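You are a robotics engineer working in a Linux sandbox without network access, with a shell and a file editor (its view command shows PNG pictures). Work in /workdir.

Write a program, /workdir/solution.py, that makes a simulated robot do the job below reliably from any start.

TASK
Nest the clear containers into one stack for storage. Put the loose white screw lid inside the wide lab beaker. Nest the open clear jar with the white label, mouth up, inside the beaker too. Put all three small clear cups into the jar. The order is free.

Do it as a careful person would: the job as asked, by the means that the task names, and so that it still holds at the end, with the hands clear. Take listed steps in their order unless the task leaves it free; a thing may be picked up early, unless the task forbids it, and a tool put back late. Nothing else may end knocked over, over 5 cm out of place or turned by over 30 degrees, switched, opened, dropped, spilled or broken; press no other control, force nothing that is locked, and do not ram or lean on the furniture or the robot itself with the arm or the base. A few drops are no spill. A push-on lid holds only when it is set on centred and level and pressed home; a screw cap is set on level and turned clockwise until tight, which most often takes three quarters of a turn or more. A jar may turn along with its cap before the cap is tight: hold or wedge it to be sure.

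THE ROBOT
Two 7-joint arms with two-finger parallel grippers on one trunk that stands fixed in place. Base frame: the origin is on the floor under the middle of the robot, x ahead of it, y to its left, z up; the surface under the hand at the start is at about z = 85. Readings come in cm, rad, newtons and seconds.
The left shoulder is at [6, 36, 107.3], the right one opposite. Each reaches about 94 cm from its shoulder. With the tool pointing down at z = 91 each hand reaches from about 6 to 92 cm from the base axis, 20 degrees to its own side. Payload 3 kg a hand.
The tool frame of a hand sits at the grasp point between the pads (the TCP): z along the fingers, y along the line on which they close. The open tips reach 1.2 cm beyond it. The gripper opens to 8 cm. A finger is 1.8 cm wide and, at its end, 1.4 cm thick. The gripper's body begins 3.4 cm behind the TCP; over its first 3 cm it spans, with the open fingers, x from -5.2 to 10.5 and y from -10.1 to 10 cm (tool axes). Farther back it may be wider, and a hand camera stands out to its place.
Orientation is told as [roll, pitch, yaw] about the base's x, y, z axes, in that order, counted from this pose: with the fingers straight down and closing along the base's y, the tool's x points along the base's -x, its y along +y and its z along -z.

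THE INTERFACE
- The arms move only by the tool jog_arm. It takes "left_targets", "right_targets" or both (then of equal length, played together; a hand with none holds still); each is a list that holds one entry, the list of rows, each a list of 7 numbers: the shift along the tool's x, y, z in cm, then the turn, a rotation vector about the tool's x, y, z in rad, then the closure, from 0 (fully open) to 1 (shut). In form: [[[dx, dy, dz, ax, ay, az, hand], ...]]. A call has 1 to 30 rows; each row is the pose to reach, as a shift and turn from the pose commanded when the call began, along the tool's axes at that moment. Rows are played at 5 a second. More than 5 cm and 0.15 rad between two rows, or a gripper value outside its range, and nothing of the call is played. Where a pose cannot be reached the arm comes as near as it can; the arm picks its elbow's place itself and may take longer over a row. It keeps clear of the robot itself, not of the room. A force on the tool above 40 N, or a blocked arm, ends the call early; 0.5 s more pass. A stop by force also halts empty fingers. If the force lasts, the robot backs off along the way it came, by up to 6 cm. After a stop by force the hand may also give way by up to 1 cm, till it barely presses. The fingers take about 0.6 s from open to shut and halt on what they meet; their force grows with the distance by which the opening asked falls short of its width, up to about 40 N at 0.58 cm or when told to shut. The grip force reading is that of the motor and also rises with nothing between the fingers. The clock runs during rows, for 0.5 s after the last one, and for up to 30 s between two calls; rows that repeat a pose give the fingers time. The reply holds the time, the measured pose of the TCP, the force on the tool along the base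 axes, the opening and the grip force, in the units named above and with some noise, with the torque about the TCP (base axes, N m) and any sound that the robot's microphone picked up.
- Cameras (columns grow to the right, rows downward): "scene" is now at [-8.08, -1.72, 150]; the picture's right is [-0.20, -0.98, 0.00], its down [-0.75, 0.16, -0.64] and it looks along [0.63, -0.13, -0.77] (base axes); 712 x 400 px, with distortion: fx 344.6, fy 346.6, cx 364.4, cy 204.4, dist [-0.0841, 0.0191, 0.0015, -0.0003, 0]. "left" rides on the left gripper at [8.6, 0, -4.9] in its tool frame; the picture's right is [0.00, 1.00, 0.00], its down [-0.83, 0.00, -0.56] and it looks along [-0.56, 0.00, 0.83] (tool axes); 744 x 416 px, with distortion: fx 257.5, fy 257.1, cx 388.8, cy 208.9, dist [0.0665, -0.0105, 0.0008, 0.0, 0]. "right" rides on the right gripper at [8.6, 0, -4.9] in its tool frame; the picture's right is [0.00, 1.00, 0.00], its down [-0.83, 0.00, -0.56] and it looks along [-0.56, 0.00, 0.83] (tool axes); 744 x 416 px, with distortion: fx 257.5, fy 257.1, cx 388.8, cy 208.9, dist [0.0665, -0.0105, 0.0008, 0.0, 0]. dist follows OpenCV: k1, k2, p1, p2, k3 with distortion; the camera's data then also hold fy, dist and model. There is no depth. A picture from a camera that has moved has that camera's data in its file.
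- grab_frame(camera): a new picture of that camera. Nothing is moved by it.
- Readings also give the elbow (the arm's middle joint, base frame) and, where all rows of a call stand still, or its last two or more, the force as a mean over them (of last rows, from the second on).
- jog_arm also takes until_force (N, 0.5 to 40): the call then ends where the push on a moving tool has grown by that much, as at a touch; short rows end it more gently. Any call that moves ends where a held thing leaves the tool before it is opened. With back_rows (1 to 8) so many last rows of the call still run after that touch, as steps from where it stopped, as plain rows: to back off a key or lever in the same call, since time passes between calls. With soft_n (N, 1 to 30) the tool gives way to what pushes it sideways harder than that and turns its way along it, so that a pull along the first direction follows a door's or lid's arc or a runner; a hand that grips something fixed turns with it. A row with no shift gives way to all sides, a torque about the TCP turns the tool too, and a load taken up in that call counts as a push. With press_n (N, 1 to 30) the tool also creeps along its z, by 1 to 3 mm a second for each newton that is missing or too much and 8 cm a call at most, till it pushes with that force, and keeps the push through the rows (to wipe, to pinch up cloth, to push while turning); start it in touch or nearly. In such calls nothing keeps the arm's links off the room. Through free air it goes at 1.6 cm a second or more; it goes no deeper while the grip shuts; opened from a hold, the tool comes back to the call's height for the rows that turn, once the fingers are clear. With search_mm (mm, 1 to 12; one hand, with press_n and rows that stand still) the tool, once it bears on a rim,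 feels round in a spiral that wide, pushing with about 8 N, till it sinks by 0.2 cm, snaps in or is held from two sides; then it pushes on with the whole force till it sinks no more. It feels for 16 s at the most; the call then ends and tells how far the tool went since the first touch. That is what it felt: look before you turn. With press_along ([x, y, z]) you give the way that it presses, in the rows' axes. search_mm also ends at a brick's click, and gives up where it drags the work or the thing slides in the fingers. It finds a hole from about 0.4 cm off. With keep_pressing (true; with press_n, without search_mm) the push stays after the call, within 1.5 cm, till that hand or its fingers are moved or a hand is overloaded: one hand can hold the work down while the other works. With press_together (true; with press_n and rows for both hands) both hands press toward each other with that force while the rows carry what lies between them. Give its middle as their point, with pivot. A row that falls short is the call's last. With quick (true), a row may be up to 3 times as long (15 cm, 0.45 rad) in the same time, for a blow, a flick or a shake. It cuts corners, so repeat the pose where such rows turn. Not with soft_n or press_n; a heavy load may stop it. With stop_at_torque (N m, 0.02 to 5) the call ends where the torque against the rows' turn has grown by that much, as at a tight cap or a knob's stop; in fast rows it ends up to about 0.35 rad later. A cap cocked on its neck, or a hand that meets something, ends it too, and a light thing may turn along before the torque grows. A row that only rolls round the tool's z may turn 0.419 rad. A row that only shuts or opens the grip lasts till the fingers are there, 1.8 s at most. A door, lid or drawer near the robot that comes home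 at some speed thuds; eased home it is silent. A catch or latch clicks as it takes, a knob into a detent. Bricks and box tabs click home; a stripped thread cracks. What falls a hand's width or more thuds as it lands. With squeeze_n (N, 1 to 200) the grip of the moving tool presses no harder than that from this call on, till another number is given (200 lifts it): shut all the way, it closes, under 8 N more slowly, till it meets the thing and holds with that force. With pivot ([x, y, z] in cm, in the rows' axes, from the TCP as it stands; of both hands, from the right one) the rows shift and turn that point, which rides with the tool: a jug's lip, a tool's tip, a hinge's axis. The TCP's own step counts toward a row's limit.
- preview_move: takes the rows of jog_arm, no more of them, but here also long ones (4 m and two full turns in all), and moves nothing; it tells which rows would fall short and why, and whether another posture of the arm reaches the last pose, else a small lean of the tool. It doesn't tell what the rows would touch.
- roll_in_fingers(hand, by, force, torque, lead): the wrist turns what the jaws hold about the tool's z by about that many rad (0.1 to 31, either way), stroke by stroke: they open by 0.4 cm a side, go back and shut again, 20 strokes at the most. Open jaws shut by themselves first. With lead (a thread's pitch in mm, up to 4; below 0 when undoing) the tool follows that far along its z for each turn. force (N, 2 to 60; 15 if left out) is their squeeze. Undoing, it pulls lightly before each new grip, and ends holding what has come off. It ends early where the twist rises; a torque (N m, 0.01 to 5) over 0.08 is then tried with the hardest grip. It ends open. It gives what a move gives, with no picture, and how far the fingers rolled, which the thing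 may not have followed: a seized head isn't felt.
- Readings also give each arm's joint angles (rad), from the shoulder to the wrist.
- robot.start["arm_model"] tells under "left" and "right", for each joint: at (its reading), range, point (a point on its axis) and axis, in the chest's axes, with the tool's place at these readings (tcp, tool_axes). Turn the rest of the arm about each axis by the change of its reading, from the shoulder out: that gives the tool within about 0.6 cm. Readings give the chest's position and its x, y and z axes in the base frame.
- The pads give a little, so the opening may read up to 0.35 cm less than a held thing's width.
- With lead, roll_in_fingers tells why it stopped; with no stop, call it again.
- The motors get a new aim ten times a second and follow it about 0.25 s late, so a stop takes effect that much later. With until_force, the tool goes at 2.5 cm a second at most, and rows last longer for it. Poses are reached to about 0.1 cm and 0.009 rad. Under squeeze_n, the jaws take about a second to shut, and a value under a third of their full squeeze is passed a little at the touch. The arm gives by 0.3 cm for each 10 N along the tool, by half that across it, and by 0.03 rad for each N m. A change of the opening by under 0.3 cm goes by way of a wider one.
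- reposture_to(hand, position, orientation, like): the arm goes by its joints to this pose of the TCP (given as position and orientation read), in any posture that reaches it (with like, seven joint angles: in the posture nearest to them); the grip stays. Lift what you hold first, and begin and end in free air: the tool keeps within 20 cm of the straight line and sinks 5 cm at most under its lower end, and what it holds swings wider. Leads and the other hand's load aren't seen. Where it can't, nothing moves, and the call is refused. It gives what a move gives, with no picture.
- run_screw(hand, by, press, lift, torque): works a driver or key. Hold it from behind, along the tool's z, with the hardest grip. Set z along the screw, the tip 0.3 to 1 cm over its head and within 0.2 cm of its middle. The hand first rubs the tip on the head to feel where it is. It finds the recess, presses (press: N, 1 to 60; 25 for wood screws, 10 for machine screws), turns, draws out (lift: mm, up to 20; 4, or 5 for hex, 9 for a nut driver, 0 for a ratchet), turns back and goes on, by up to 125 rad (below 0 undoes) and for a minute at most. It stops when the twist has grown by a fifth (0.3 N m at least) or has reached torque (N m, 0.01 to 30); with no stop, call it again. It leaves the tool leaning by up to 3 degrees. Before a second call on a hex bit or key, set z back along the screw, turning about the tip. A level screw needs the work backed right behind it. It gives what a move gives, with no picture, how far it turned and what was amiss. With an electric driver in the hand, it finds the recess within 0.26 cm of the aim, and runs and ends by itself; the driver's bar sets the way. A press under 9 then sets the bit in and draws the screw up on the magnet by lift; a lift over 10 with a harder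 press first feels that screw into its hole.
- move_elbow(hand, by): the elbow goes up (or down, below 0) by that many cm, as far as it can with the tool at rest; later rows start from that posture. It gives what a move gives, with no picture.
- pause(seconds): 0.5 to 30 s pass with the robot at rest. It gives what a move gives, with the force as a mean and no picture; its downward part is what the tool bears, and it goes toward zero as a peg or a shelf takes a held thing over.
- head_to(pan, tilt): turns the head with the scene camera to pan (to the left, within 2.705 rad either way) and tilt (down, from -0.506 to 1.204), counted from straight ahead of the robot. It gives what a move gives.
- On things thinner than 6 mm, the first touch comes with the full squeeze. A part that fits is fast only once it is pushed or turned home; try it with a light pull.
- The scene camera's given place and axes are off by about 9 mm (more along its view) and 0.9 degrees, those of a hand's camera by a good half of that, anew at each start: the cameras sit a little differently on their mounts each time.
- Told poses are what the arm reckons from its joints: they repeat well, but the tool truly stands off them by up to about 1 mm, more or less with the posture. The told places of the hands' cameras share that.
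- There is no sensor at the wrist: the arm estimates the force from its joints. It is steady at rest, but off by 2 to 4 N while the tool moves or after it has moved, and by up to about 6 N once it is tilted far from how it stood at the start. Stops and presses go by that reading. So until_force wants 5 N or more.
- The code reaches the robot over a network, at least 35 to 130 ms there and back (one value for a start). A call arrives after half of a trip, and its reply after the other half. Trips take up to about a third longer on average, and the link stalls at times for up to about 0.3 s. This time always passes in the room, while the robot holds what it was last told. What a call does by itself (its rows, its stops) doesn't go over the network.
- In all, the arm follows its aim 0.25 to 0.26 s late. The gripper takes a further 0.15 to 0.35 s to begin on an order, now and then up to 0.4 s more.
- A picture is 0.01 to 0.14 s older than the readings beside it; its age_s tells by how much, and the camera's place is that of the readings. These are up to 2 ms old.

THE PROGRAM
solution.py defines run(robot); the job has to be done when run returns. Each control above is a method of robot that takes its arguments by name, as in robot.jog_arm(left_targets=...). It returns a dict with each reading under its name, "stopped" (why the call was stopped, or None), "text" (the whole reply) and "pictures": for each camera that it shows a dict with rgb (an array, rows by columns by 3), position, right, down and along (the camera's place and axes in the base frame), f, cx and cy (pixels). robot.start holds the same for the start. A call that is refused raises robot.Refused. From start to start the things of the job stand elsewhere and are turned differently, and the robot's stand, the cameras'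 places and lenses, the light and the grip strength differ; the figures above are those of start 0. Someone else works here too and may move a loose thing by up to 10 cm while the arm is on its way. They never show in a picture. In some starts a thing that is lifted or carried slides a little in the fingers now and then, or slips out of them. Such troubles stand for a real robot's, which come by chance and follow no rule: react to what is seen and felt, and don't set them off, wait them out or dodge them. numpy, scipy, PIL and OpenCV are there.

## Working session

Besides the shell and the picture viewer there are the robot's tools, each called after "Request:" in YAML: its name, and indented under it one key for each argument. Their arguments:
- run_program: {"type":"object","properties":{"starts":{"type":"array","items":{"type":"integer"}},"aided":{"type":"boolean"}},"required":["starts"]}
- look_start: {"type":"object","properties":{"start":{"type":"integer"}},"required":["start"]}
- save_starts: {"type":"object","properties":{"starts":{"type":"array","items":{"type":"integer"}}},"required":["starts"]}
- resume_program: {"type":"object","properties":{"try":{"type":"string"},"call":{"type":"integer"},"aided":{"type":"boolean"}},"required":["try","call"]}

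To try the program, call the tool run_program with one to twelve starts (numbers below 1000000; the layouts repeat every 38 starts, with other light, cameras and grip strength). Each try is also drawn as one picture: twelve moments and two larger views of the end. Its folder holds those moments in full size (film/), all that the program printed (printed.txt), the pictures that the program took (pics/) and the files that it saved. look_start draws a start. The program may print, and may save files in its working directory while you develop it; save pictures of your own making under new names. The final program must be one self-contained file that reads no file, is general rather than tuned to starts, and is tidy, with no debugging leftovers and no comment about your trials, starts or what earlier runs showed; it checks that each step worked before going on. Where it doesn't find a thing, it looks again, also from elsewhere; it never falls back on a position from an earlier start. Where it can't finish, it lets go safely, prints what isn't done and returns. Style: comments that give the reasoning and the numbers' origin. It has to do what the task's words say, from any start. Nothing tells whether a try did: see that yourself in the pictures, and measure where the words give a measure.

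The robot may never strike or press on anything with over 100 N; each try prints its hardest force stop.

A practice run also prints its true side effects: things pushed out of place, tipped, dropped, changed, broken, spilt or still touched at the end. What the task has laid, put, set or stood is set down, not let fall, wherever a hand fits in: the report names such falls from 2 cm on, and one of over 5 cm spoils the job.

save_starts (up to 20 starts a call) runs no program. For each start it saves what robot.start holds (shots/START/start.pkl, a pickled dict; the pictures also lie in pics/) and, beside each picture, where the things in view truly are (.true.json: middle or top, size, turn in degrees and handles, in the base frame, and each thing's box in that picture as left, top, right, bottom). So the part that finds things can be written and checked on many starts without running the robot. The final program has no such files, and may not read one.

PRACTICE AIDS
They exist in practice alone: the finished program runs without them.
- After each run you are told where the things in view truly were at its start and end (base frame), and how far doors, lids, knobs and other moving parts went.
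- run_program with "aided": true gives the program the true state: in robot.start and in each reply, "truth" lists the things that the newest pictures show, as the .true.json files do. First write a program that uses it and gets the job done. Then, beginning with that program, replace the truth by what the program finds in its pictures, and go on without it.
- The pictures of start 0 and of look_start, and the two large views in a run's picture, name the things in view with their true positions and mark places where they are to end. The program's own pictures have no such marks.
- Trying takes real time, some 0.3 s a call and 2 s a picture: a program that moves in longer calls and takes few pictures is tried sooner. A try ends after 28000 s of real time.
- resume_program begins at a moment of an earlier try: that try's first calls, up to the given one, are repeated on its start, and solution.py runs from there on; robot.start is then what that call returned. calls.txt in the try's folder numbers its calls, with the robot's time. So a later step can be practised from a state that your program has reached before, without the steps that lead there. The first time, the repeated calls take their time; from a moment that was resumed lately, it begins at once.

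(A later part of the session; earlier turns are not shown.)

```bash
cd /workdir && cat src/c_things.py
```

```text
# ---------------------------------------------------------------- finding the things

@dataclass(frozen=True)
class Shape:
    """A round thing; sizes as the cameras and the grip measure them."""
    name: str
    height: float
    foot_radius: float
    top_radius: float
    mark_radius: float   # the circle that shows best: the lid's edge, the beaker's rim, the jar's white collar
    mark_height: float
    convincing: float    # the least score that counts as seen; bare bench and look-alikes stay below it


LID = Shape("lid", 1.5, 2.6, 2.6, 2.64, 1.5, 0.4)
BEAKER = Shape("beaker", 9.5, 3.55, 3.55, 3.45, 9.5, 0.2)
JAR = Shape("jar", 8.8, 2.8, 2.8, 2.46, 7.43, 0.25)
CUP = Shape("cup", 4.0, 1.45, 2.02, 2.02, 4.0, 0.42)


@dataclass(eq=False)
class Thing:
    shape: Shape
    centre: np.ndarray
    axis: np.ndarray = field(default_factory=UP.copy)  # from its foot to its mouth
    score: float = 0.0

    @property
    def top(self):
        return self.centre + self.axis * self.shape.height / 2

    @property
    def mark(self):
        return self.centre + self.axis * (self.shape.mark_height - self.shape.height / 2)

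    @property
    def upright(self):
        return self.axis[2] > 0.9

    def distance(self, points, flat=False):
        """From points to the cylinder round the thing; flat takes them at the height of its centre."""
        way = (points - self.centre) * [1, 1, not flat]
        along = way @ self.axis
        across = np.linalg.norm(way - along[..., None] * self.axis, axis=-1)
        return np.hypot(np.maximum(np.abs(along) - self.shape.height / 2, 0),
                        np.maximum(across - self.shape.top_radius, 0))


def spokes(axis, count=32):
    """Unit vectors all round an axis."""
    first = unit(np.cross(axis, [1.0, 0.0, 0.0] if abs(axis[0]) < 0.7 else UP))
    angles = np.arange(count)[:, None] * 2 * np.pi / count
    return np.cos(angles) * first + np.sin(angles) * np.cross(axis, first)


def outline(shape, centres, axis, eye, grow):
    """Points round the silhouette of a cone, grown by some cm, for each of many centres."""
    way = eye - centres
    up = way @ axis
    near = way - up[:, None] * axis
    distance = np.linalg.norm(near, axis=1) + 1e-6
    near = near / distance[:, None]
    middle, slope = (shape.top_radius + shape.foot_radius) / 2, (shape.top_radius - shape.foot_radius) / shape.height
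    graze = np.arccos(np.clip((middle + slope * up) / distance, -0.99, 0.99))[:, None]
    # Each end shows the arc that faces away from the eye if the eye is beyond that end, else the near one.
    arc, side = np.linspace(-0.9, 0.9, 11), np.linspace(-0.7, 0.7, 3)
    angles = [np.where(end * up[:, None] > shape.height / 2, np.pi + arc * (np.pi - graze), arc * graze)
              for end in (-1, 1)] + [graze + 0 * side, -graze + 0 * side]
    levels = np.concatenate([-np.ones(11), np.ones(11), side, side]) * shape.height / 2
    angles = np.concatenate(angles, axis=1)[..., None]
    out = np.cos(angles) * near[:, None] + np.sin(angles) * np.cross(axis, near)[:, None]
    points = centres[:, None] + levels[:, None] * axis + (middle + slope * levels)[:, None] * out
    # Step off the outline square to the line of sight, so that the step shows at its full size.
    sight = unit(points - eye)
    along = np.where(np.arange(len(levels))[:, None] < 22, np.cross(axis, out), axis + slope * out)
    normal = unit(np.cross(sight, along) + 1e-9)
    normal *= np.sign(((points - centres[:, None]) * normal).sum(axis=2, keepdims=True))
    return [points + normal * step for step in grow]


def evidence(view, shape, centres, axis, gap):
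    """For each centre, how well each of some 30 probes bears the thing out: up to 1, NaN where unseen.

    gap is how far to each side of an edge the probes reach.
    """
    if shape is CUP:
        # A cup has no edge of its own, it only makes the mat behind it paler.
        inside, outside = (view.read(view.paleness, points)
                           for points in outline(shape, centres, axis, view.position, (-gap, gap)))
        step = np.tanh((inside - outside) / 0.25) * (np.abs(outside) < 0.45)
        return step * np.clip((1.15 - inside) / 0.2, 0, 1) - 0.5 * (np.abs(inside) < 0.08)
    marks, rays = centres[:, None] + axis * (shape.mark_height - shape.height / 2), spokes(axis) * shape.mark_radius
    gap /= shape.mark_radius
    if shape is LID:
        inside, outside = (view.read(view.brightness, marks + rays * size) for size in (1 - gap, 1 + gap))
        white = view.read(view.paleness, marks + rays * 0.6) > 0.7
        return np.tanh((inside - outside) / 0.5) * white
    # The jar's collar is a white line, the beaker's rim a dark one.
    inner, line, outer = (view.read(view.brightness, marks + rays * size) for size in (0.94 - gap, 1, 1.06 + gap))
    sign = 1 if shape is JAR else -1
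    return np.tanh(np.maximum(np.minimum(sign * (line - inner), sign * (line - outer)), -0.05) / 0.2)


def scores(views, shape, centres, axis=UP, gap=0.25):
    """The mean evidence over all views; the few probes added keep a sliver of outline from scoring high."""
    flat = centres.reshape(-1, 3)
    total, count = np.zeros(len(flat)), np.full(len(flat), 6.0 * np.sqrt(len(views)))
    for view in views:
        for first in range(0, len(flat), 2000):
            part = slice(first, first + 2000)
            table = evidence(view, shape, flat[part], axis, gap)
            total[part] += np.nansum(table, axis=1)
            count[part] += np.isfinite(table).sum(axis=1)
    return (total / count).reshape(centres.shape[:-1])


def refine(views, thing, ways=np.eye(3)[:2], step=0.15):
    """Climb to the best centre along the given ways, with ever finer steps."""
    moves = np.array(list(itertools.product(range(-2, 3), repeat=len(ways)))) @ np.array(ways)
    centre = thing.centre
    while step > 0.01:
        tries = centre + moves * step
        centre = tries[scores(views, thing.shape, tries, thing.axis, max(step, 0.12)).argmax()]
        step /= 2
    return replace(thing, centre=centre, score=float(scores(views, thing.shape, centre[None], thing.axis)[0]))


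def search(views, shape, xs, ys, most=1, z=None, axis=UP):
    """The best few places for a thing within the ranges, best first; by default standing on the bench."""
    step = 0.4 if shape is CUP else 0.3
    places = grid(xs, ys, step, BENCH + shape.height / 2 if z is None else z)
    table = scores(views, shape, places, axis)
    found = []
    for _ in range(most):
        best = places[np.unravel_index(table.argmax(), table.shape)]
        table[apart(places, best) < 1.8 * shape.top_radius] = -1
        found.append(refine(views, Thing(shape, best, axis)))
    return sorted(found, key=lambda thing: -thing.score)


def search_roughly(views, shape, xs, ys):
    """Where a thing stands, to 2 cm: before calibration the views disagree by that much."""
    places = grid(xs, ys, 0.3, BENCH + shape.height / 2)
    table = sum(ndimage.maximum_filter(scores([view], shape, places), 13) for view in views)
    return Thing(shape, places[np.unravel_index(ndimage.gaussian_filter(table, 3).argmax(), table.shape)])


def around(point, reach):
    return (point[0] - reach, point[0] + reach), (point[1] - reach, point[1] + reach)


def calibrate(camera, views, things):
    """Find how the camera sits on its mount: every view has to put each thing in the same place.

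    Its told place is off by up to 1.5 cm, while a cup has to be set over the jar's neck to 0.1 cm.
    Earlier calls still count.
    """
    camera.landmarks += [(replace(thing), views) for thing in things]
    for _ in range(2):  # the first round makes more of the things recognisable for the second
        sightings = [(index, view.told, ray) for index, (thing, views) in enumerate(camera.landmarks)
                     for view in views for ray in sight(view, thing)]

        def misses(unknowns):
            camera.error = unknowns[:6]
            places = unknowns[6:].reshape(-1, 2)
            # The first terms lean weakly toward what was told, in case the views leave something open.
            parts = [unknowns[:3] * 0.02, unknowns[3:6], (unknowns[6:] - first[6:]) * 0.002]
            for index, told, ray in sightings:
                position, axes = camera.place(told)
                parts.append(np.cross(np.append(places[index], camera.landmarks[index][0].mark[2]) - position, axes @ ray))
            return np.concatenate(parts)

        unknowns = first = np.concatenate([camera.error] + [thing.mark[:2] for thing, _ in camera.landmarks])
        for scale in (1.0, 0.2, 0.05):  # a false sighting loses its say as the scale shrinks
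            unknowns = optimize.least_squares(misses, unknowns, loss="cauchy", f_scale=scale, x_scale="jac").x
        camera.error = unknowns[:6]


def sight(view, thing):
    """The ray to a thing's mark in the camera's own axes, if all of the mark shows; as a list of one or none."""
    seen = max((search([view], thing.shape, *around(thing.centre, 2.7), z=thing.centre[2] + off)[0]
                for off in (-1.0, 0.0, 1.0)), key=lambda guess: guess.score)
    seen = refine([view], seen, view.told[1].T * [[1], [1], [3]], 0.1)
    whole = np.isfinite(evidence(view, seen.shape, seen.centre[None], UP, 0.25)).mean() > 0.8
    position, axes = view.camera.place(view.told)
    return [axes.T @ unit(seen.mark - position)] * bool(whole and seen.score > 1.2 * thing.shape.convincing)
```

```bash
cd /workdir && cat src/d_bench.py src/e_arm.py
```

```text
# ---------------------------------------------------------------- what is in the way

class Bench:
    """How high things stand on the bench, apart from the things of the job.

    Wherever a camera sees the mat, all along that ray is air. What no ray has passed counts as solid.
    """
    XS, YS, STEP, CEILING = (30, 112), (-62, 62), 0.5, 122.0
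    BORDER = 0.8  # the white strip between the mat and the bench's edge

    def __init__(self, views, things):
        self.cells = grid(self.XS, self.YS, self.STEP, BENCH)
        levels = BENCH + np.concatenate([np.arange(0, 16), np.arange(16, 36, 2)])
        lowest = []
        for view in views:
            air = np.array([view.read(view.bare, self.cells + (z - BENCH) * UP) > 0.99 for z in levels])
            lowest.append(np.where(air.any(axis=0), levels[air.argmax(axis=0)], self.CEILING))
        self.heights = np.sort(lowest, axis=0)[1]  # two views have to agree: glass can mirror the mat
        self.front = self.edge(views, 0, grid((45, 75), (-25, 30), 0.1, BENCH)[:, ::10])
        self.right = self.edge(views, 1, grid((self.front + 2, self.front + 25), (-55, -15), 0.1, BENCH)[::10])
        self.heights[(self.cells[..., 0] < self.front + 2) | (self.cells[..., 1] < self.right + 2)] = BENCH
        for thing in things:
            self.heights[thing.distance(self.cells, flat=True) < 1.2] = BENCH
        # Rays slip past the top of thin things such as the nozzle tips, which stand 3 cm high.
        self.heights[self.heights > BENCH] = np.maximum(self.heights[self.heights > BENCH], BENCH + 3.0)

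    def edge(self, views, way, points):
        """Where the bench begins along x (way 0) or y (way 1)."""
        mat = np.nansum([view.read(view.bare, points) for view in views], axis=0) > 1.5
        first = np.take_along_axis(points[..., way], np.expand_dims(mat.argmax(axis=way), way), way).ravel()
        return float(np.median(first[mat.any(axis=way)])) - self.BORDER

    def index(self, points):
        """Indices along x, y and z of the cells that hold points."""
        cell = np.rint((points - [self.XS[0], self.YS[0], BENCH]) / self.STEP).astype(np.int32)
        tops = *self.heights.shape, int((self.CEILING + 6 - BENCH) / self.STEP)
        return tuple(np.clip(cell[..., i], 0, tops[i] - 1) for i in range(3))


class Room:
    """Distances to all that a hand must not touch: the bench, what stands on it, and the other hand."""

    def __init__(self, bench, things, other_hand):
        self.bench = bench
        heights = bench.heights.copy()
        for thing in things:
            top = max(thing.top[2], thing.centre[2] + thing.shape.top_radius * (not thing.upright))
            under = thing.distance(bench.cells, flat=True) < 0.25
            heights[under] = np.maximum(heights[under], top)
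        levels = np.arange(BENCH, bench.CEILING + 6, bench.STEP)
        solid = levels < np.where(heights > BENCH, heights + 0.25, 0)[..., None]
        solid[bench.index(other_hand[other_hand[:, 2] < bench.CEILING - 8])] = True
        self.field = ndimage.distance_transform_edt(~solid, sampling=bench.STEP).astype(np.float32)

    def distance(self, points):
        return self.field[self.bench.index(points)]

    def clearance(self, positions, axes, body):
        """For each pose, the least distance of a body's points. The flat bench may come 0.6 cm nearer."""
        points = np.asarray(positions)[..., None, :] + body @ np.swapaxes(axes, -1, -2)
        off_bench = np.maximum(points[..., 2] - BENCH + 0.6,
                               np.maximum(self.bench.front - points[..., 0], self.bench.right - points[..., 1]))
        return np.minimum(self.distance(points), off_bench).min(axis=-1)


def box(xs, ys, zs):
    """Points over the faces of a box, 1 cm apart at most."""
    lines = [np.linspace(low, high, int(np.ceil(abs(high - low))) + 1) for low, high in (xs, ys, zs)]
    points = np.stack(np.meshgrid(*lines, indexing="ij"), -1)
    face = np.ones(points.shape[:3], bool)
    face[1:-1, 1:-1, 1:-1] = False
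    return points[face]


def hand_points(opening):
    """The hand in its tool frame: sizes from the task, and from the other hand's pictures of it."""
    finger = np.vstack([box((-0.9, 0.9), (0, 1.4), (-1.2, 1.2)), box((-1.2, 1.2), (0, 2.8), (-3.4, -1.2))])
    finger = finger + [0, opening / 2, 0]
    wrist = np.vstack([spokes(UP, 24) * 5.5 - z * UP for z in np.arange(10, 26, 1.5)])
    return np.vstack([finger, finger * [1, -1, 1], wrist,
                      box((-2.6, 2.6), (-10.1, 10.1), (-10, -3.4)),   # the gripper's body
                      box((-5.2, -2.6), (-2.2, 2.2), (-10, -4.7)),    # a box on its back
                      box((2.6, 10.5), (-1.6, 1.6), (-9, -4.5))])     # the camera on its stalk


# ---------------------------------------------------------------- one arm

class Arm:
    """Absolute moves, grips and pictures for one arm, on top of the relative rows of jog_arm."""

    def __init__(self, robot, side):
        self.robot, self.side = robot, side
        self.sign = 1 if side == "left" else -1
        self.shoulder = np.array([6.0, 36.0 * self.sign, 107.3])
        self.camera = Camera()
        self.closure = 0.0
        self.grip = None  # the Grip by which it holds something
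        self.read(robot.start)
        self.aim = self.position, self.axes

    def read(self, reply):
        self.position = np.array(reply[self.side + "_position"])
        self.axes = Rotation.from_euler("xyz", reply[self.side + "_orientation"]).as_matrix() @ DOWN
        self.width = reply[self.side + "_grip_width"]
        self.force = np.array(reply[self.side + "_wrist_force"])

    @property
    def holding(self):
        return self.grip is not None and self.width > 1.0

    def body(self):
        """Points of the hand and of what it holds, in the tool frame."""
        return np.vstack([hand_points(self.width)] + ([self.grip.load()] if self.grip else []))

    def wrist_turn(self, spin, position):
        """How far the last joint is from the middle of its range, which lies 45 degrees off the arm's line."""
        way = position - self.shoulder
        return wrap(spin - np.arctan2(way[..., 1], way[..., 0]) + self.sign * deg(45))

    def reaches(self, position, axes, margin=1.0):
        """From the arm's model: the wrist sits 20.7 cm behind the TCP and 8.8 cm toward the shoulder,
        and gets 71.9 cm from it; the last joint turns 164 degrees each way. Both with a margin."""
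        fingers = axes[..., 2]
        way = position - 20.7 * fingers - self.shoulder
        along = (way * fingers).sum(axis=-1)
        across = np.linalg.norm(way - along[..., None] * fingers, axis=-1)
        turned = np.abs(self.wrist_turn(spin_and_lean(axes)[0], position))
        return (np.hypot(along, across - 8.8) < 71.9 - 0.8 * margin) & (turned < deg(164 - 14 * margin))

    def rows(self, poses):
        origin, base = self.aim
        return {self.side + "_targets": [[[*(base.T @ (position - origin)).tolist(),
                                           *Rotation.from_matrix(base.T @ axes).as_rotvec().tolist(), self.closure]
                                          for position, axes in poses]]}

    def could_move(self, position, axes):
        """Whether the robot's own preview gets there from where the arm is, by way of 10 cm above."""
        poses = self.line(self.aim, (position + 10 * UP, axes), coarse=4.0) + [(position, axes)]
        return self.side + " hand would fall short" not in self.robot.preview_move(**self.rows(poses))["text"]

    def play(self, poses, **options):
        """Run through (position, axes) poses. Returns why it ended early, or None."""
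        for first in range(0, len(poses), 30):
            batch = poses[first:first + 30]
            reply = self.robot.jog_arm(**self.rows(batch), **options)
            self.read(reply)
            self.aim = batch[-1]
            # Rows count from the commanded pose, which falls back to the measured one at any stop.
            why = reply["stopped"]
            if not why and self.side + " hand out of reach" in reply["text"]:
                why = "out of reach"
            if why or "press_n" in options:
                self.aim = self.position, self.axes
                return why
        return None

    def line(self, start, end, step=4.0, coarse=1.0):
        """Poses along a straight line; spin and lean change evenly, so the wrist never winds the wrong way."""
        (spin, lean), (end_spin, end_lean) = spin_and_lean(start[1]), spin_and_lean(end[1])
        wound = self.wrist_turn(end_spin, end[0]) - self.wrist_turn(spin, start[0])
        swing = wound + wrap(end_spin - spin - wound)
        angle = abs(swing) + np.linalg.norm(end_lean - lean)
        count = int(np.ceil(max(np.linalg.norm(end[0] - start[0]) / step, angle / 0.14, 1) / coarse))
        return [(start[0] + part * (end[0] - start[0]), tool_axes(spin + part * swing, lean + part * (end_lean - lean)))
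                for part in np.arange(1, count + 1) / count]

    def try_move(self, position, axes=None, step=4.0, **options):
        goal = np.array(position, float), self.aim[1] if axes is None else axes
        return self.play(self.line(self.aim, goal, step), **options)

    def move(self, position, axes=None, step=4.0, **options):
        why = self.try_move(position, axes, step, **options)
        if why:
            raise Trouble(f"the {self.side} hand stopped: {why}")

    def move_exactly(self, position, axes=None, step=4.0):
        """Move, then take out the tenth of a cm or so by which the joints fall short."""
        self.move(position, axes, step)
        for _ in range(4):
            miss = position - self.position
            if np.abs(miss).max() < 0.06:
                break
            self.move(self.aim[0] + 0.6 * miss)

    def shift(self, by, step=4.0):
        self.move(self.aim[0] + by, step=step)

    def feel(self, by, axes=None, force=6.0, step=0.3):
        """Shift slowly till something is touched; the force reading wanders by 4 N. True at a touch."""
        why = self.try_move(self.aim[0] + by, axes, step, until_force=force)
        if why and ("reach" in why or "left the tool" in why):
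            raise Trouble(f"the {self.side} hand stopped: {why}")
        return bool(why)

    def open(self, width):
        self.closure, self.grip = 1.0 - width / 8.0, None
        for _ in range(3):  # a call may end early when the fingers part from what they held
            if not self.play([self.aim] * 3) and abs(self.width - width) < 0.4:
                return

    def shut(self, squeeze):
        self.closure = 1.0
        for _ in range(3):
            if not self.play([self.aim] * 3, squeeze_n=squeeze):
                break
        return self.width

    def look(self):
        self.play([self.aim])  # the arm follows 0.25 s late and the picture is up to 0.14 s old
        picture = self.robot.grab_frame(camera=self.side)["pictures"][self.side]
        return View(picture, self.camera, self.position, self.axes, self.width)
```

```bash
cd /workdir && cat src/f_plan.py
```

```text
# ---------------------------------------------------------------- choosing grips

@dataclass(frozen=True)
class Hold:
    """One way to hold a thing."""
    bite: float          # how far the finger tips reach below its top
    width: float         # what the gripper reads there, within 0.35 cm
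    squeeze: float       # N
    flats: int = 0       # the wall is a polygon with so many flats


LID_HOLD = Hold(1.15, 5.12, 15)
CUP_HOLD = Hold(1.5, 3.7, 15, 10)
JAR_BODY = Hold(3.6, 5.45, 20, 12)   # the surest hold, as deep as the gripper's body allows
JAR_NECK = Hold(1.0, 4.55, 25, 12)   # in the beaker the jar's mouth ends only 1.2 cm above the rim

SPIN_STEP = deg(6)  # divides the 36 degrees between a cup's flats and the 30 between the jar's
SPINS = turn(np.arange(60)[:, None] * SPIN_STEP * UP)
TILTS = deg([0, 12, -12, 22, -22, 32, -32, 42, -42])
ENOUGH, PLENTY = 0.8, 2.2  # clearance of the hand: the least to go by, and where more is no better


@dataclass
class Grip:
    """A pose of a hand on a thing. tilt is the angle between the fingers and the thing's axis."""
    arm: Arm
    thing: Thing
    hold: Hold
    tilt: float
    axes: np.ndarray = None
    merit: float = -np.inf
    aside: float = 0.0  # how far along the tool's x the thing sits off the TCP

    @property
    def opening(self):
        return self.hold.width + 1.8

    @property
    def level(self):
        """Of the TCP above the thing's centre. The tips are 1.2 cm beyond it and 0.9 cm to each side."""
        return self.thing.shape.height / 2 - self.hold.bite + 1.2 * np.cos(self.tilt) + 0.9 * abs(np.sin(self.tilt))

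    @property
    def position(self):
        return self.thing.centre + self.level * self.thing.axis

    def load(self):
        """Points of the thing in the tool frame."""
        shape, axis = self.thing.shape, tool_axes(0, (self.tilt, 0)).T @ UP
        return np.vstack([spokes(axis, 16) * shape.top_radius + (z - self.level) * axis
                          for z in np.linspace(-shape.height / 2, shape.height / 2, 6)])

    def best_spin(self, room, swing=0, every=1):
        """This grip at its best spin about the thing's axis, taking every so many steps,
        and with room to swing by so many steps each way."""
        axis = self.thing.axis
        frame = leaning(-np.arccos(np.clip(axis[2], -1, 1)) * heading(np.arctan2(axis[1], axis[0])))
        axes = frame @ SPINS @ tool_axes(0, (self.tilt, 0))
        # The fingers point downward and close level; the hand also has to come from and leave upward.
        fit = ((axes[:, 2, 2] < -0.5) & (np.abs(axes[:, 2, 1]) < 0.07)
               & self.arm.reaches(self.position, axes) & self.arm.reaches(self.position + 12 * UP, axes))
        merit = np.full(len(axes), -np.inf)
        if fit.any():
            merit[fit] = np.minimum(room.clearance(self.position, axes[fit], hand_points(self.opening + 0.4)), PLENTY)
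        merit = ndimage.minimum_filter1d(merit, 2 * swing + 1, mode="wrap")
        merit[(merit < ENOUGH) | (np.arange(len(axes)) % every > 0)] = -np.inf
        # Other things being equal: the camera toward the robot, and the hand upright.
        merit -= 0.1 * np.abs(spin_and_lean(axes)[0]) + 1.5 * np.arccos(np.clip(-axes[:, 2, 2], -1, 1))
        return replace(self, axes=axes[merit.argmax()], merit=merit.max())


def plan_carry(thing, goals, arms, holds, room, room_at_goal=None, tilts=TILTS):
    """The best grip that can both take a thing and set it down as one of the goals, and that goal."""
    options = []
    for arm, (rank, hold), tilt in itertools.product(arms, enumerate(holds), tilts):
        pick = Grip(arm, thing, hold, tilt).best_spin(room)
        if pick.merit > -np.inf:
            for goal in goals:
                put = replace(pick, thing=goal).best_spin(room_at_goal or room)
                options.append((pick.merit + put.merit - rank, pick, put))
    for merit, pick, put in sorted(options, key=lambda option: -option[0])[:12]:
        if merit > -np.inf and all(grip.arm.could_move(grip.position, grip.axes) for grip in (pick, put)):
            return pick, put.thing
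    return None, None
```

```bash
cd /workdir && cat src/g_job.py
```

```text
# ---------------------------------------------------------------- the job

SEARCHED = (52, 100), (-45, 42)  # the part of the bench that the hands can reach
# Places of the left TCP to look from (x, y, z, spin, lean toward x and y), mirrored for the right one.
# They are 25 cm over the bench and short of its back half, where the tall things stand.
LOOKOUTS = [(58, 30, 115, -15, 0, 0), (57, -10, 115, -10, 0, -10), (60, 8, 112, 10, 5, 0), (72, 22, 116, -90, 15, 8),
            (76, 27, 114, -165, 30, 0), (74, 2, 114, -195, 30, -12), (60, 4, 116, -180, 30, 0)]

# A cup's rim is as wide over its corners (4.0) as the jar's neck inside (3.98), so a cup let go upright
# jams there. It slips through when the jar leans toward one of its flats, the cup leans half as far,
# and one of the cup's corners points down the slope.
JAR_LEAN, CUP_LEAN = deg(13), deg(6.7)
SIDE_GRIP = tool_axes(0, (deg(80), 0))  # the left hand holds the jar from the front, its camera below the edge
SIDE_GRIP_ENTRY = (47.0, 0.0, 110.0)    # where it turns that way, off the bench
SIDE_GRIP_HEIGHT, WORK_DEPTH = 5.5, 4.3  # up the jar, and from the edge so that the camera's stalk clears it


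class Job:
    def __init__(self, robot):
        self.left, self.right = self.arms = Arm(robot, "left"), Arm(robot, "right")
        self.bench = self.lid = self.beaker = self.jar = None
        self.cups = []          # those that are not yet in the jar
        self.nested = 0         # how many are
        self.squared = None     # where the jar was stood with two flats facing left and right
        self.side_grip = None   # the left TCP's place while it holds the upright jar
        self.jar_lean = 0.0
        self.surveys = 0

    # ---- looking

    def things(self, *but):
        return [thing for thing in (self.lid, self.beaker, self.jar, *self.cups) if thing and thing not in but]

    def room(self, *but, left_hand_at=None):
        """All obstacles but the given things, with the left hand where it holds the jar or is going to."""
        if self.side_grip is not None:
            left_hand = self.left.position + self.left.body() @ self.left.axes.T
        else:
            left_hand = np.empty((0, 3)) if left_hand_at is None else self.left_hand_at(left_hand_at)
        return Room(self.bench, self.things(*but), left_hand)

    def park(self, arm):
        """Up, and back to the arm's own side, off the bench."""
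        place = np.array([45.0, 38.0 * arm.sign, 120.0])
        if apart(arm.position, place) > 1:
            if self.bench and arm.position[0] > self.bench.front - 10:
                self.travel(arm, place - [0, 0, 8], DOWN)
            arm.move(place, DOWN)

    def take_stock(self):
        """Look over the whole bench with both hands and work out how things stand."""
        nudge = np.append(2.5 * heading(2.4 * self.surveys), 0) * (self.surveys > 0)  # each time from elsewhere
        self.surveys += 1
        views = {arm: [] for arm in self.arms}
        for arm in self.arms:
            self.park(arm)
        for arm in self.arms:
            arm.open(8.0)
            for x, y, z, spin, lean_x, lean_y in LOOKOUTS:
                arm.move(nudge + [x, arm.sign * y, z], tool_axes(arm.sign * deg(spin), deg([lean_x, arm.sign * lean_y])))
                views[arm].append(arm.look())
            self.park(arm)
            learn_mat(arm.camera, views[arm])
        every = views[self.left] + views[self.right]
        if self.bench is None:
            landmarks = [search_roughly(every, shape, *SEARCHED) for shape in (LID, BEAKER, JAR)]
            for arm in self.arms:
                calibrate(arm.camera, views[arm], landmarks)
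            self.find_things(every)
            # From afar a shift of the camera looks much like a turn; close views tell them apart.
            for arm in self.arms:
                calibrate(arm.camera, self.look_round(arm, self.lid.top), [self.lid])
                self.park(arm)
        self.find_things(every)

    def find_things(self, views):
        self.lid = self.beaker = self.jar = None
        self.cups = []
        self.beaker = self.convinced(search(views, BEAKER, *SEARCHED)[0])
        self.jar = self.convinced(*search(views, JAR, *SEARCHED),
                                  *search(views, JAR, *around(self.beaker.centre, 1), z=self.jar_in_beaker.centre[2]))
        if not self.jar_is_in:
            self.lid = self.convinced(*search(views, LID, *SEARCHED),
                                      *search(views, LID, *around(self.beaker.centre, 1), z=BENCH + 1.15))
        self.cups = [cup for cup in search(views, CUP, *SEARCHED, most=6)
                     if cup.score > CUP.convincing and self.stands_alone(cup)][:3]
        self.nested = min(self.nested, 3 - len(self.cups))
        self.bench = Bench(views, self.things())

    @staticmethod
    def convinced(*candidates):
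        best = max(candidates, key=lambda thing: thing.score)
        if best.score < best.shape.convincing:
            raise Trouble(f"the {best.shape.name} is not to be seen")
        return best

    def stands_alone(self, thing, *but):
        return all(apart(thing.centre, other.centre) > other.shape.top_radius + 1 for other in self.things(*but))

    def find_again(self, arm, thing):
        """Bring a thing's place up to date from close by: someone may have moved it by 10 cm.

        Returns by how far it was off.
        """
        views = []
        for reach in (1.5, 11.0, 11.0):
            if len(views) < 2 and reach > 2 and views:
                arm.shift(8 * UP)
                views = []
            views = views or [arm.look()]
            for seen in search(views, thing.shape, *around(thing.centre, reach), 1 + 3 * (reach > 2),
                               thing.centre[2], thing.axis):
                if seen.score > thing.shape.convincing and self.stands_alone(seen, thing, self.lid):
                    off, thing.centre = apart(seen.centre, thing.centre), seen.centre
                    return off
        raise Trouble(f"the {thing.shape.name} is no longer where it was")

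    @property
    def jar_in_beaker(self):
        """The jar as it is to end: on the lid, which lies on the beaker's 0.4 cm floor."""
        return Thing(JAR, np.append(self.beaker.centre[:2], BENCH + 0.4 + LID.height + JAR.height / 2))

    @property
    def jar_is_in(self):
        return self.jar is not None and apart(self.jar.centre, self.beaker.centre) < 1.2

    @property
    def lid_is_in(self):
        """Under the jar the lid is hidden, but the jar was then found at the height that the lid gives it."""
        return self.jar_is_in or (self.lid is not None and apart(self.lid.centre, self.beaker.centre) < 1.5)

    # ---- moving things

    def travel(self, arm, position, axes, room=None):
        """Up, across and down. A load goes as low as is clear, since what slips out should not fall far;
        an empty hand keeps above beaker and jar, wherever they may have been moved to."""
        room, body = room or self.room(), arm.body()
        start, goal = arm.aim, (np.array(position, float), axes)
        detour = [(np.array([self.bench.front - 8, pose[0][1], 0]), pose[1]) for pose in (start, goal)]
        ends = start[0][2], goal[0][2]
        wanted = min(ends) if arm.grip or apart(start[0], goal[0]) < 3 else max(min(ends), 102.0)
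        heights = sorted([*np.arange(min(ends), 125, 1.5), max(ends)], key=lambda z: abs(z - wanted))
        for margin, via, z in itertools.product((1.6, 0.9, 0.3), ([], detour), heights):
            stops = [(np.append(place[:2], z), turned) for place, turned in (start, *via, goal)]
            poses = [pose for a, b in zip(stops, stops[1:]) for pose in [a] + arm.line(a, b, coarse=0.4)]
            places, turns = (np.array(part) for part in zip(*poses))
            if arm.reaches(places, turns, margin=0.3).all() and room.clearance(places, turns, body).min() > margin:
                for place, turned in stops + [goal]:
                    if np.linalg.norm(place - arm.aim[0]) + np.abs(turned - arm.aim[1]).max() > 0.01:
                        arm.move(place, turned, step=3.0 if arm.grip else 4.5)
                        self.check_load(arm)
                return
        raise Trouble(f"no clear way for the {arm.side} hand")

    @staticmethod
    def check_load(arm):
        if arm.grip and abs(arm.width - arm.grip.hold.width) > 0.4:
            raise Trouble(f"the {arm.grip.thing.shape.name} slipped in the fingers")

    def take(self, thing, plan, on_flats=False):
        """Pick a thing up by the grip that plan() gives for where it then is. Returns the grip, or None."""
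        for _ in range(4):
            grip = plan()
            if grip is None:
                return None
            arm = grip.arm
            arm.open(8.0)
            self.travel(arm, grip.position + (grip.hold.bite + 4.0) * UP, grip.axes)
            if self.find_again(arm, thing) < 0.6:
                break
            self.park(arm)
        else:
            raise Trouble(f"the {thing.shape.name} does not stay put")
        arm.open(grip.opening)
        above = grip.hold.bite + 0.7
        arm.move_exactly(grip.position + above * UP)
        if arm.feel(-above * UP, force=8.0, step=0.5):
            arm.shift(3 * UP)
            raise Trouble(f"the fingers met something on their way down to the {thing.shape.name}")
        if on_flats:
            self.turn_to_flats(grip)
        arm.move_exactly(grip.position, grip.axes)
        if abs(arm.shut(grip.hold.squeeze) - grip.hold.width) > 0.35:
            arm.open(grip.opening)
            arm.shift(above * UP)
            raise Trouble(f"the fingers missed the {thing.shape.name}")
        arm.grip, grip.aside = grip, (grip.position - arm.position) @ arm.axes[:, 0]
        arm.shift(0.8 * UP, step=0.5)
        self.check_load(arm)
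        return grip

    def turn_to_flats(self, grip):
        """Spin the hand till its pads face two flats. These don't show in pictures, but the width
        that a light grip reads is least there, and 4 % more over the corners."""
        arm, period = grip.arm, 2 * np.pi / grip.hold.flats
        spins, widths = np.array([-1, 0, 1]) * period / 3, []
        for spin in spins:
            arm.move(arm.aim[0], turn(spin * UP) @ grip.axes)
            widths.append(arm.shut(5.0))
            arm.open(grip.hold.width + 0.8)
        tries = np.linspace(-period / 2, period / 2, 73)
        expected = grip.hold.width * np.cos(period / 2 - np.abs(wrap(spins - tries[:, None], period)))
        grip.axes = turn(tries[np.var(expected - widths, axis=1).argmin()] * UP) @ grip.axes

    def set_down(self, put):
        """Lower what the hand holds till it stands, let go and draw back."""
        arm, thing = put.arm, put.arm.grip.thing
        height = arm.position[2] - put.position[2]
        arm.move_exactly(put.position + height * UP)
        arm.feel(-(height + 0.3) * UP)
        if arm.position[2] - put.position[2] > 1.5:
            arm.shift(1.5 * UP)
            raise Trouble(f"the {thing.shape.name} met something before it stood")
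        arm.open(put.opening)
        thing.centre, thing.axis = put.thing.centre.copy(), put.thing.axis.copy()
        arm.shift((put.hold.bite + 3.0) * UP, step=2.0)

    def bring(self, grip, goal, every=1):
        """Carry what the hand holds to a free place on the bench."""
        room = self.room(grip.thing)
        put = replace(grip, thing=goal).best_spin(room, every=every)
        if put.merit == -np.inf:
            raise Trouble(f"no room to set the {goal.shape.name} down")
        self.travel(grip.arm, put.position + 1.6 * UP, put.axes, room)
        self.set_down(put)

    def relocate(self, thing, goals, holds):
        """Move a thing, with either hand, to one of some free places."""
        self.clear_hands()
        chosen = []

        def plan():
            pick, goal = plan_carry(thing, goals(), self.arms, holds, self.room(thing))
            chosen.append(goal)
            return pick

        grip = self.take(thing, plan)
        if grip:
            self.bring(grip, chosen[-1])
            self.park(grip.arm)
        return grip is not None

    def take_to_beaker(self, thing, hold, end_height):
        """Pick a thing up and hold it over the beaker. Returns the grip where it is to be let go."""
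        def goal():
            return Thing(thing.shape, np.append(self.beaker.centre[:2], end_height))

        def rooms():
            return self.room(thing), self.room(thing, self.beaker)

        self.clear_hands()
        grip = self.take(thing, lambda: plan_carry(thing, [goal()], self.arms, [hold], *rooms())[0])
        if grip is None:
            raise Trouble(f"no hand can bring the {thing.shape.name} to the beaker")
        for _ in range(3):
            room, room_at_goal = rooms()
            put = replace(grip, thing=goal()).best_spin(room_at_goal)
            if put.merit == -np.inf:
                break
            rise = BENCH + BEAKER.height + 2.0 + thing.shape.height / 2 - end_height
            self.travel(grip.arm, put.position + rise * UP, put.axes, room)
            if self.find_again(grip.arm, self.beaker) < 0.6:
                return replace(put, thing=goal())
        raise Trouble(f"the {thing.shape.name} can't be brought over the beaker")

    # ---- the three parts of the job

    def lid_into_beaker(self):
        # Lid and fingers together are 8 cm wide and the beaker is 6.7 inside, so the lid goes only as deep
        # as the finger tips allow, 0.25 cm short of the rim, and sinks the rest flat like a piston.
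        put = self.take_to_beaker(self.lid, LID_HOLD, BENCH + BEAKER.height + 0.25 + LID_HOLD.bite - LID.height / 2)
        arm = put.arm
        arm.move_exactly(put.position + 1.5 * UP)
        arm.feel(-1.5 * UP)
        arm.open(8.0)
        arm.shift(5 * UP)
        self.lid = self.convinced(*search([arm.look()], LID, *around(self.beaker.centre, 1), z=BENCH + 1.15))

    def jar_into_beaker(self):
        self.set_down(self.take_to_beaker(self.jar, JAR_NECK, self.jar_in_beaker.centre[2]))

    def cups_into_jar(self):
        for _ in range(12):
            if not self.cups:
                break
            self.square_jar()
            cup = max(self.cups, key=lambda cup: self.grip_on_flats(cup, CUP_HOLD).merit)
            if self.side_grip is None:
                # While both hands are free, bring over the cups that the right one could not take.
                awkward = [cup for cup in self.cups if self.grip_on_flats(cup, CUP_HOLD).merit == -np.inf]
                if any(self.relocate(cup, lambda: self.cup_places(cup), [CUP_HOLD]) for cup in awkward):
                    continue
            if not self.hold_jar(JAR_LEAN if self.nested < 2 else 0.0):
                continue
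            mouth = self.measure_mouth()

            def plan():
                grip = self.grip_on_flats(cup, CUP_HOLD)
                return grip if grip.merit > -np.inf else None

            grip = self.take(cup, plan, on_flats=True)
            if grip is None:
                self.clear_hands()
                continue
            self.drop_in(grip, mouth)
        if self.nested < 3:
            raise Trouble("not all cups have been found and put into the jar")

    def grip_on_flats(self, thing, hold):
        """The right hand straight down, with room to feel round for the flats; also beside the left hand."""
        swing = int(np.ceil(np.pi / hold.flats / SPIN_STEP - 0.01))
        return Grip(self.right, thing, hold, 0.0).best_spin(self.room(thing, left_hand_at=self.squared), swing)

    @staticmethod
    def left_hand_at(spot):
        """Points of the left hand as it comes to hold and to lean the jar there."""
        points = np.append(spot[:2], BENCH + SIDE_GRIP_HEIGHT) + hand_points(8.0) @ SIDE_GRIP.T
        foot = np.append(spot[:2], BENCH)
        return np.vstack([points, foot + (points - foot) @ leaning((0, JAR_LEAN)).T])

    def work_places(self):
        """Places along the front edge where the left hand can hold the jar and the right one get above it."""
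        room = self.room(self.jar)
        rated = []
        for y in np.arange(-22.0, 7.0):
            place = np.array([self.bench.front + WORK_DEPTH, y, BENCH + JAR.height / 2])
            clear = min(room.distance(self.left_hand_at(place)).min(), room.distance(place - 3 * UP) - JAR.top_radius - 1)
            if clear > ENOUGH and self.right.reaches(np.append(place[:2], 104.0), DOWN):
                rated.append((min(clear, 5.0) - 0.04 * abs(y + 6), Thing(JAR, place)))
        return [place for _, place in sorted(rated, key=lambda entry: -entry[0])[:3]]

    def cup_places(self, cup):
        """Open places where the right hand can take a cup from straight above."""
        room = self.room(cup, left_hand_at=self.squared)
        places = grid((self.bench.front + 4, self.bench.front + 20), (self.bench.right + 5, 16), 2.0,
                      BENCH + CUP.height / 2).reshape(-1, 3)
        rating = np.minimum(room.distance(places), 9.0) - 0.03 * apart(places, cup.centre)
        goals = (Thing(CUP, place) for place in places[np.argsort(-rating)] if room.distance(place) > 4.5)
        handy = (goal for goal in goals if Grip(self.right, goal, CUP_HOLD, 0.0).best_spin(room, 3).merit > 1.0)
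        return list(itertools.islice(handy, 4))

    def square_jar(self):
        """Stand the jar at the front edge with two flats facing left and right."""
        if self.squared is not None and (self.side_grip is not None or apart(self.squared, self.jar.centre) < 0.5):
            return
        holds = [JAR_BODY, JAR_NECK] if self.nested < 3 else [JAR_NECK]
        self.squared = None
        self.clear_hands()

        def plan():
            grips = (self.grip_on_flats(self.jar, hold) for hold in holds)
            return next((grip for grip in grips if grip.merit > -np.inf), None)

        for _ in range(3):
            if not self.work_places():
                break
            grip = self.take(self.jar, plan, on_flats=True)
            if grip:
                self.bring(grip, self.work_places()[0], every=round(2 * np.pi / grip.hold.flats / SPIN_STEP))
                views = self.look_round(self.right, self.jar.top)
                calibrate(self.right.camera, views, [self.jar])  # now also from as close as it has to work
                self.jar = self.convinced(*search(views, JAR, *around(self.jar.centre, 1.5)))
                self.squared = self.jar.centre.copy()
                return
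            if not self.relocate(self.jar, self.work_places, holds):
                break
        raise Trouble("the jar can't be brought to the front edge")

    def look_round(self, arm, point, spins=(180, 90, 0, -90)):
        """Views of a point from several sides, each from as close as there is room."""
        room, views = self.room(), []
        arm.open(8.0)
        for spin in spins:
            axes = tool_axes(deg(spin) * -arm.sign)
            for place in point + np.arange(5, 18, 1.5)[:, None] * UP:
                if arm.reaches(place, axes) and room.clearance(place, axes, arm.body()) > 1.6:
                    self.travel(arm, place, axes, room)
                    views.append(arm.look())
                    break
        return views

    def hold_jar(self, lean):
        """Have the left hand hold the jar at this lean. False if the jar has been moved meanwhile."""
        arm = self.left
        if self.side_grip is None:
            self.clear_hands()
            place = self.side_grip = np.append(self.jar.centre[:2], BENCH + SIDE_GRIP_HEIGHT)
            arm.open(8.0)
            arm.move(SIDE_GRIP_ENTRY, SIDE_GRIP)
            arm.move(place + [-11, 0, 2])
            arm.move_exactly(place + [-4.5, 0, 0.8])
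            self.right.open(8.0)
            self.travel(self.right, self.jar.top + [2, -6, 10], tool_axes(deg(90)))
            if self.find_again(self.right, self.jar) > 0.5:
                self.clear_hands()
                return False
            if arm.feel(np.array([4.5, 0, -0.8]), force=8.0, step=0.5):
                raise Trouble("the left hand met something on its way to the jar")
            arm.move_exactly(place)
            if abs(arm.shut(25.0) - JAR_BODY.width) > 0.35:
                raise Trouble("the left hand missed the jar")
            self.side_grip = arm.aim[0]
        elif lean != self.jar_lean:
            self.travel(self.right, self.jar.top + 10 * UP, tool_axes(deg(90)))
        self.lean_jar(lean)
        return True

    def lean_jar(self, lean):
        """Tip the jar about the right edge of its foot, which stays on the bench."""
        if lean != self.jar_lean:
            edge = np.append(self.squared[:2] - [0, JAR.foot_radius], BENCH)
            tips = [leaning((0, angle)) for angle in np.linspace(self.jar_lean, lean, 6)[1:]]
            self.jar_lean = lean
            self.jar.centre, self.jar.axis = edge + tips[-1] @ (self.squared - edge), tips[-1] @ UP
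            why = self.left.play([(edge + tip @ (self.side_grip - edge), tip @ SIDE_GRIP) for tip in tips])
            if why:
                raise Trouble(f"the left hand stopped: {why}")

    def clear_hands(self):
        """Stand the jar up and let it go, and park both hands."""
        if self.side_grip is not None:
            self.park(self.right)
            self.lean_jar(0.0)
            self.left.open(8.0)
            place, self.side_grip = self.side_grip, None
            self.left.move(place + [-11, 0, 2], step=2.0)
            self.left.move(SIDE_GRIP_ENTRY)
        for arm in self.arms:
            self.park(arm)

    def measure_mouth(self):
        """Where the middle of the held jar's mouth is, from its collar as seen from two sides."""
        views = self.look_round(self.right, self.jar.top, (180, 90, -90))
        seen = self.convinced(refine(views, self.jar, np.eye(3), 0.3))
        self.jar.centre = seen.centre
        return seen.top

    def drop_in(self, grip, mouth):
        """Lower the held cup into the jar's neck as far as the fingers can follow, and let it go."""
        arm, cup, last = self.right, grip.thing, self.nested == 2
        lean = 0.0 if last else CUP_LEAN
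        spin = deg(18)  # half a flat round from the pads there is a corner

        def pose(height, lean):
            axes = tool_axes(spin, (0, lean))
            return mouth - axes @ [grip.aside, 0, height], axes

        # At 4.7 cm the cup's foot is 1 cm above the mouth; at 1.7 the finger tips are 0.5 cm above it.
        above, inside = pose(4.7, (lean + self.jar_lean) / 2), pose(1.7, lean)
        self.travel(arm, above[0] + UP, above[1], self.room(cup))
        arm.move_exactly(*above)
        self.check_load(arm)
        touched = arm.feel(inside[0] - above[0], inside[1], step=0.4)
        if not touched:
            arm.move_exactly(*inside)
        arm.open(5.2)
        self.cups.remove(cup)
        self.nested += 1
        arm.move(*pose(5.0, lean), step=2.0)
        if last:
            self.press_home(mouth)

    def press_home(self, mouth):
        """The third cup ends in the neck. Press on its rim till the three are nested tight."""
        arm = self.right
        arm.open(2.6)  # the tips then span the rim without entering the cup
        arm.move_exactly(mouth + 5.0 * UP)
        arm.feel(-3.5 * UP)
        place, axes = arm.aim
        circling = [(place + np.append(0.06 * heading(step * np.pi / 2), 0), axes) for step in range(30)]
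        arm.play(circling, press_n=14.0)
        proud = arm.position[2] - 1.2 - mouth[2]
        arm.shift(4 * UP, step=1.0)
        arm.aim = arm.position, arm.aim[1]
        if proud > 1.7:
            raise Trouble(f"the last cup stands {proud:.1f} cm out of the jar")

    # ---- all together

    def undone(self):
        if self.beaker is None or self.jar is None:
            return ["all of it: the things were not found"]
        return ["the lid is not in the beaker"] * (not self.lid_is_in) \
            + [f"only {self.nested} of the 3 cups are in the jar"] * (self.nested < 3) \
            + ["the jar is not in the beaker"] * (not self.jar_is_in)

    def work(self):
        if not self.lid_is_in:
            self.lid_into_beaker()
        if self.nested < 3:
            self.cups_into_jar()
        if not self.jar_is_in:
            self.jar_into_beaker()

    def let_go(self):
        """Set back what a hand holds, which may have slid 2 cm down in the fingers, and clear the hands."""
        for arm in self.arms:
            if arm.holding:
                grip, arm.grip = arm.grip, replace(arm.grip, hold=replace(arm.grip.hold, width=arm.width))
                arm.shift(2 * UP)
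                self.travel(arm, grip.position + 4 * UP, grip.axes, self.room(grip.thing))
                arm.feel(-4.3 * UP)
                arm.open(grip.opening)
                arm.shift((grip.hold.bite + 3.0) * UP, step=2.0)
            arm.grip = None
        self.clear_hands()


def run(robot):
    job = Job(robot)
    for _ in range(4):
        try:
            job.let_go()
            job.take_stock()
            if not job.undone():
                print("Done.")
                return
            job.work()
        except (Trouble, robot.Refused) as trouble:
            print("Looking again:", trouble)
    print("Not done:", "; ".join(job.undone()))
```

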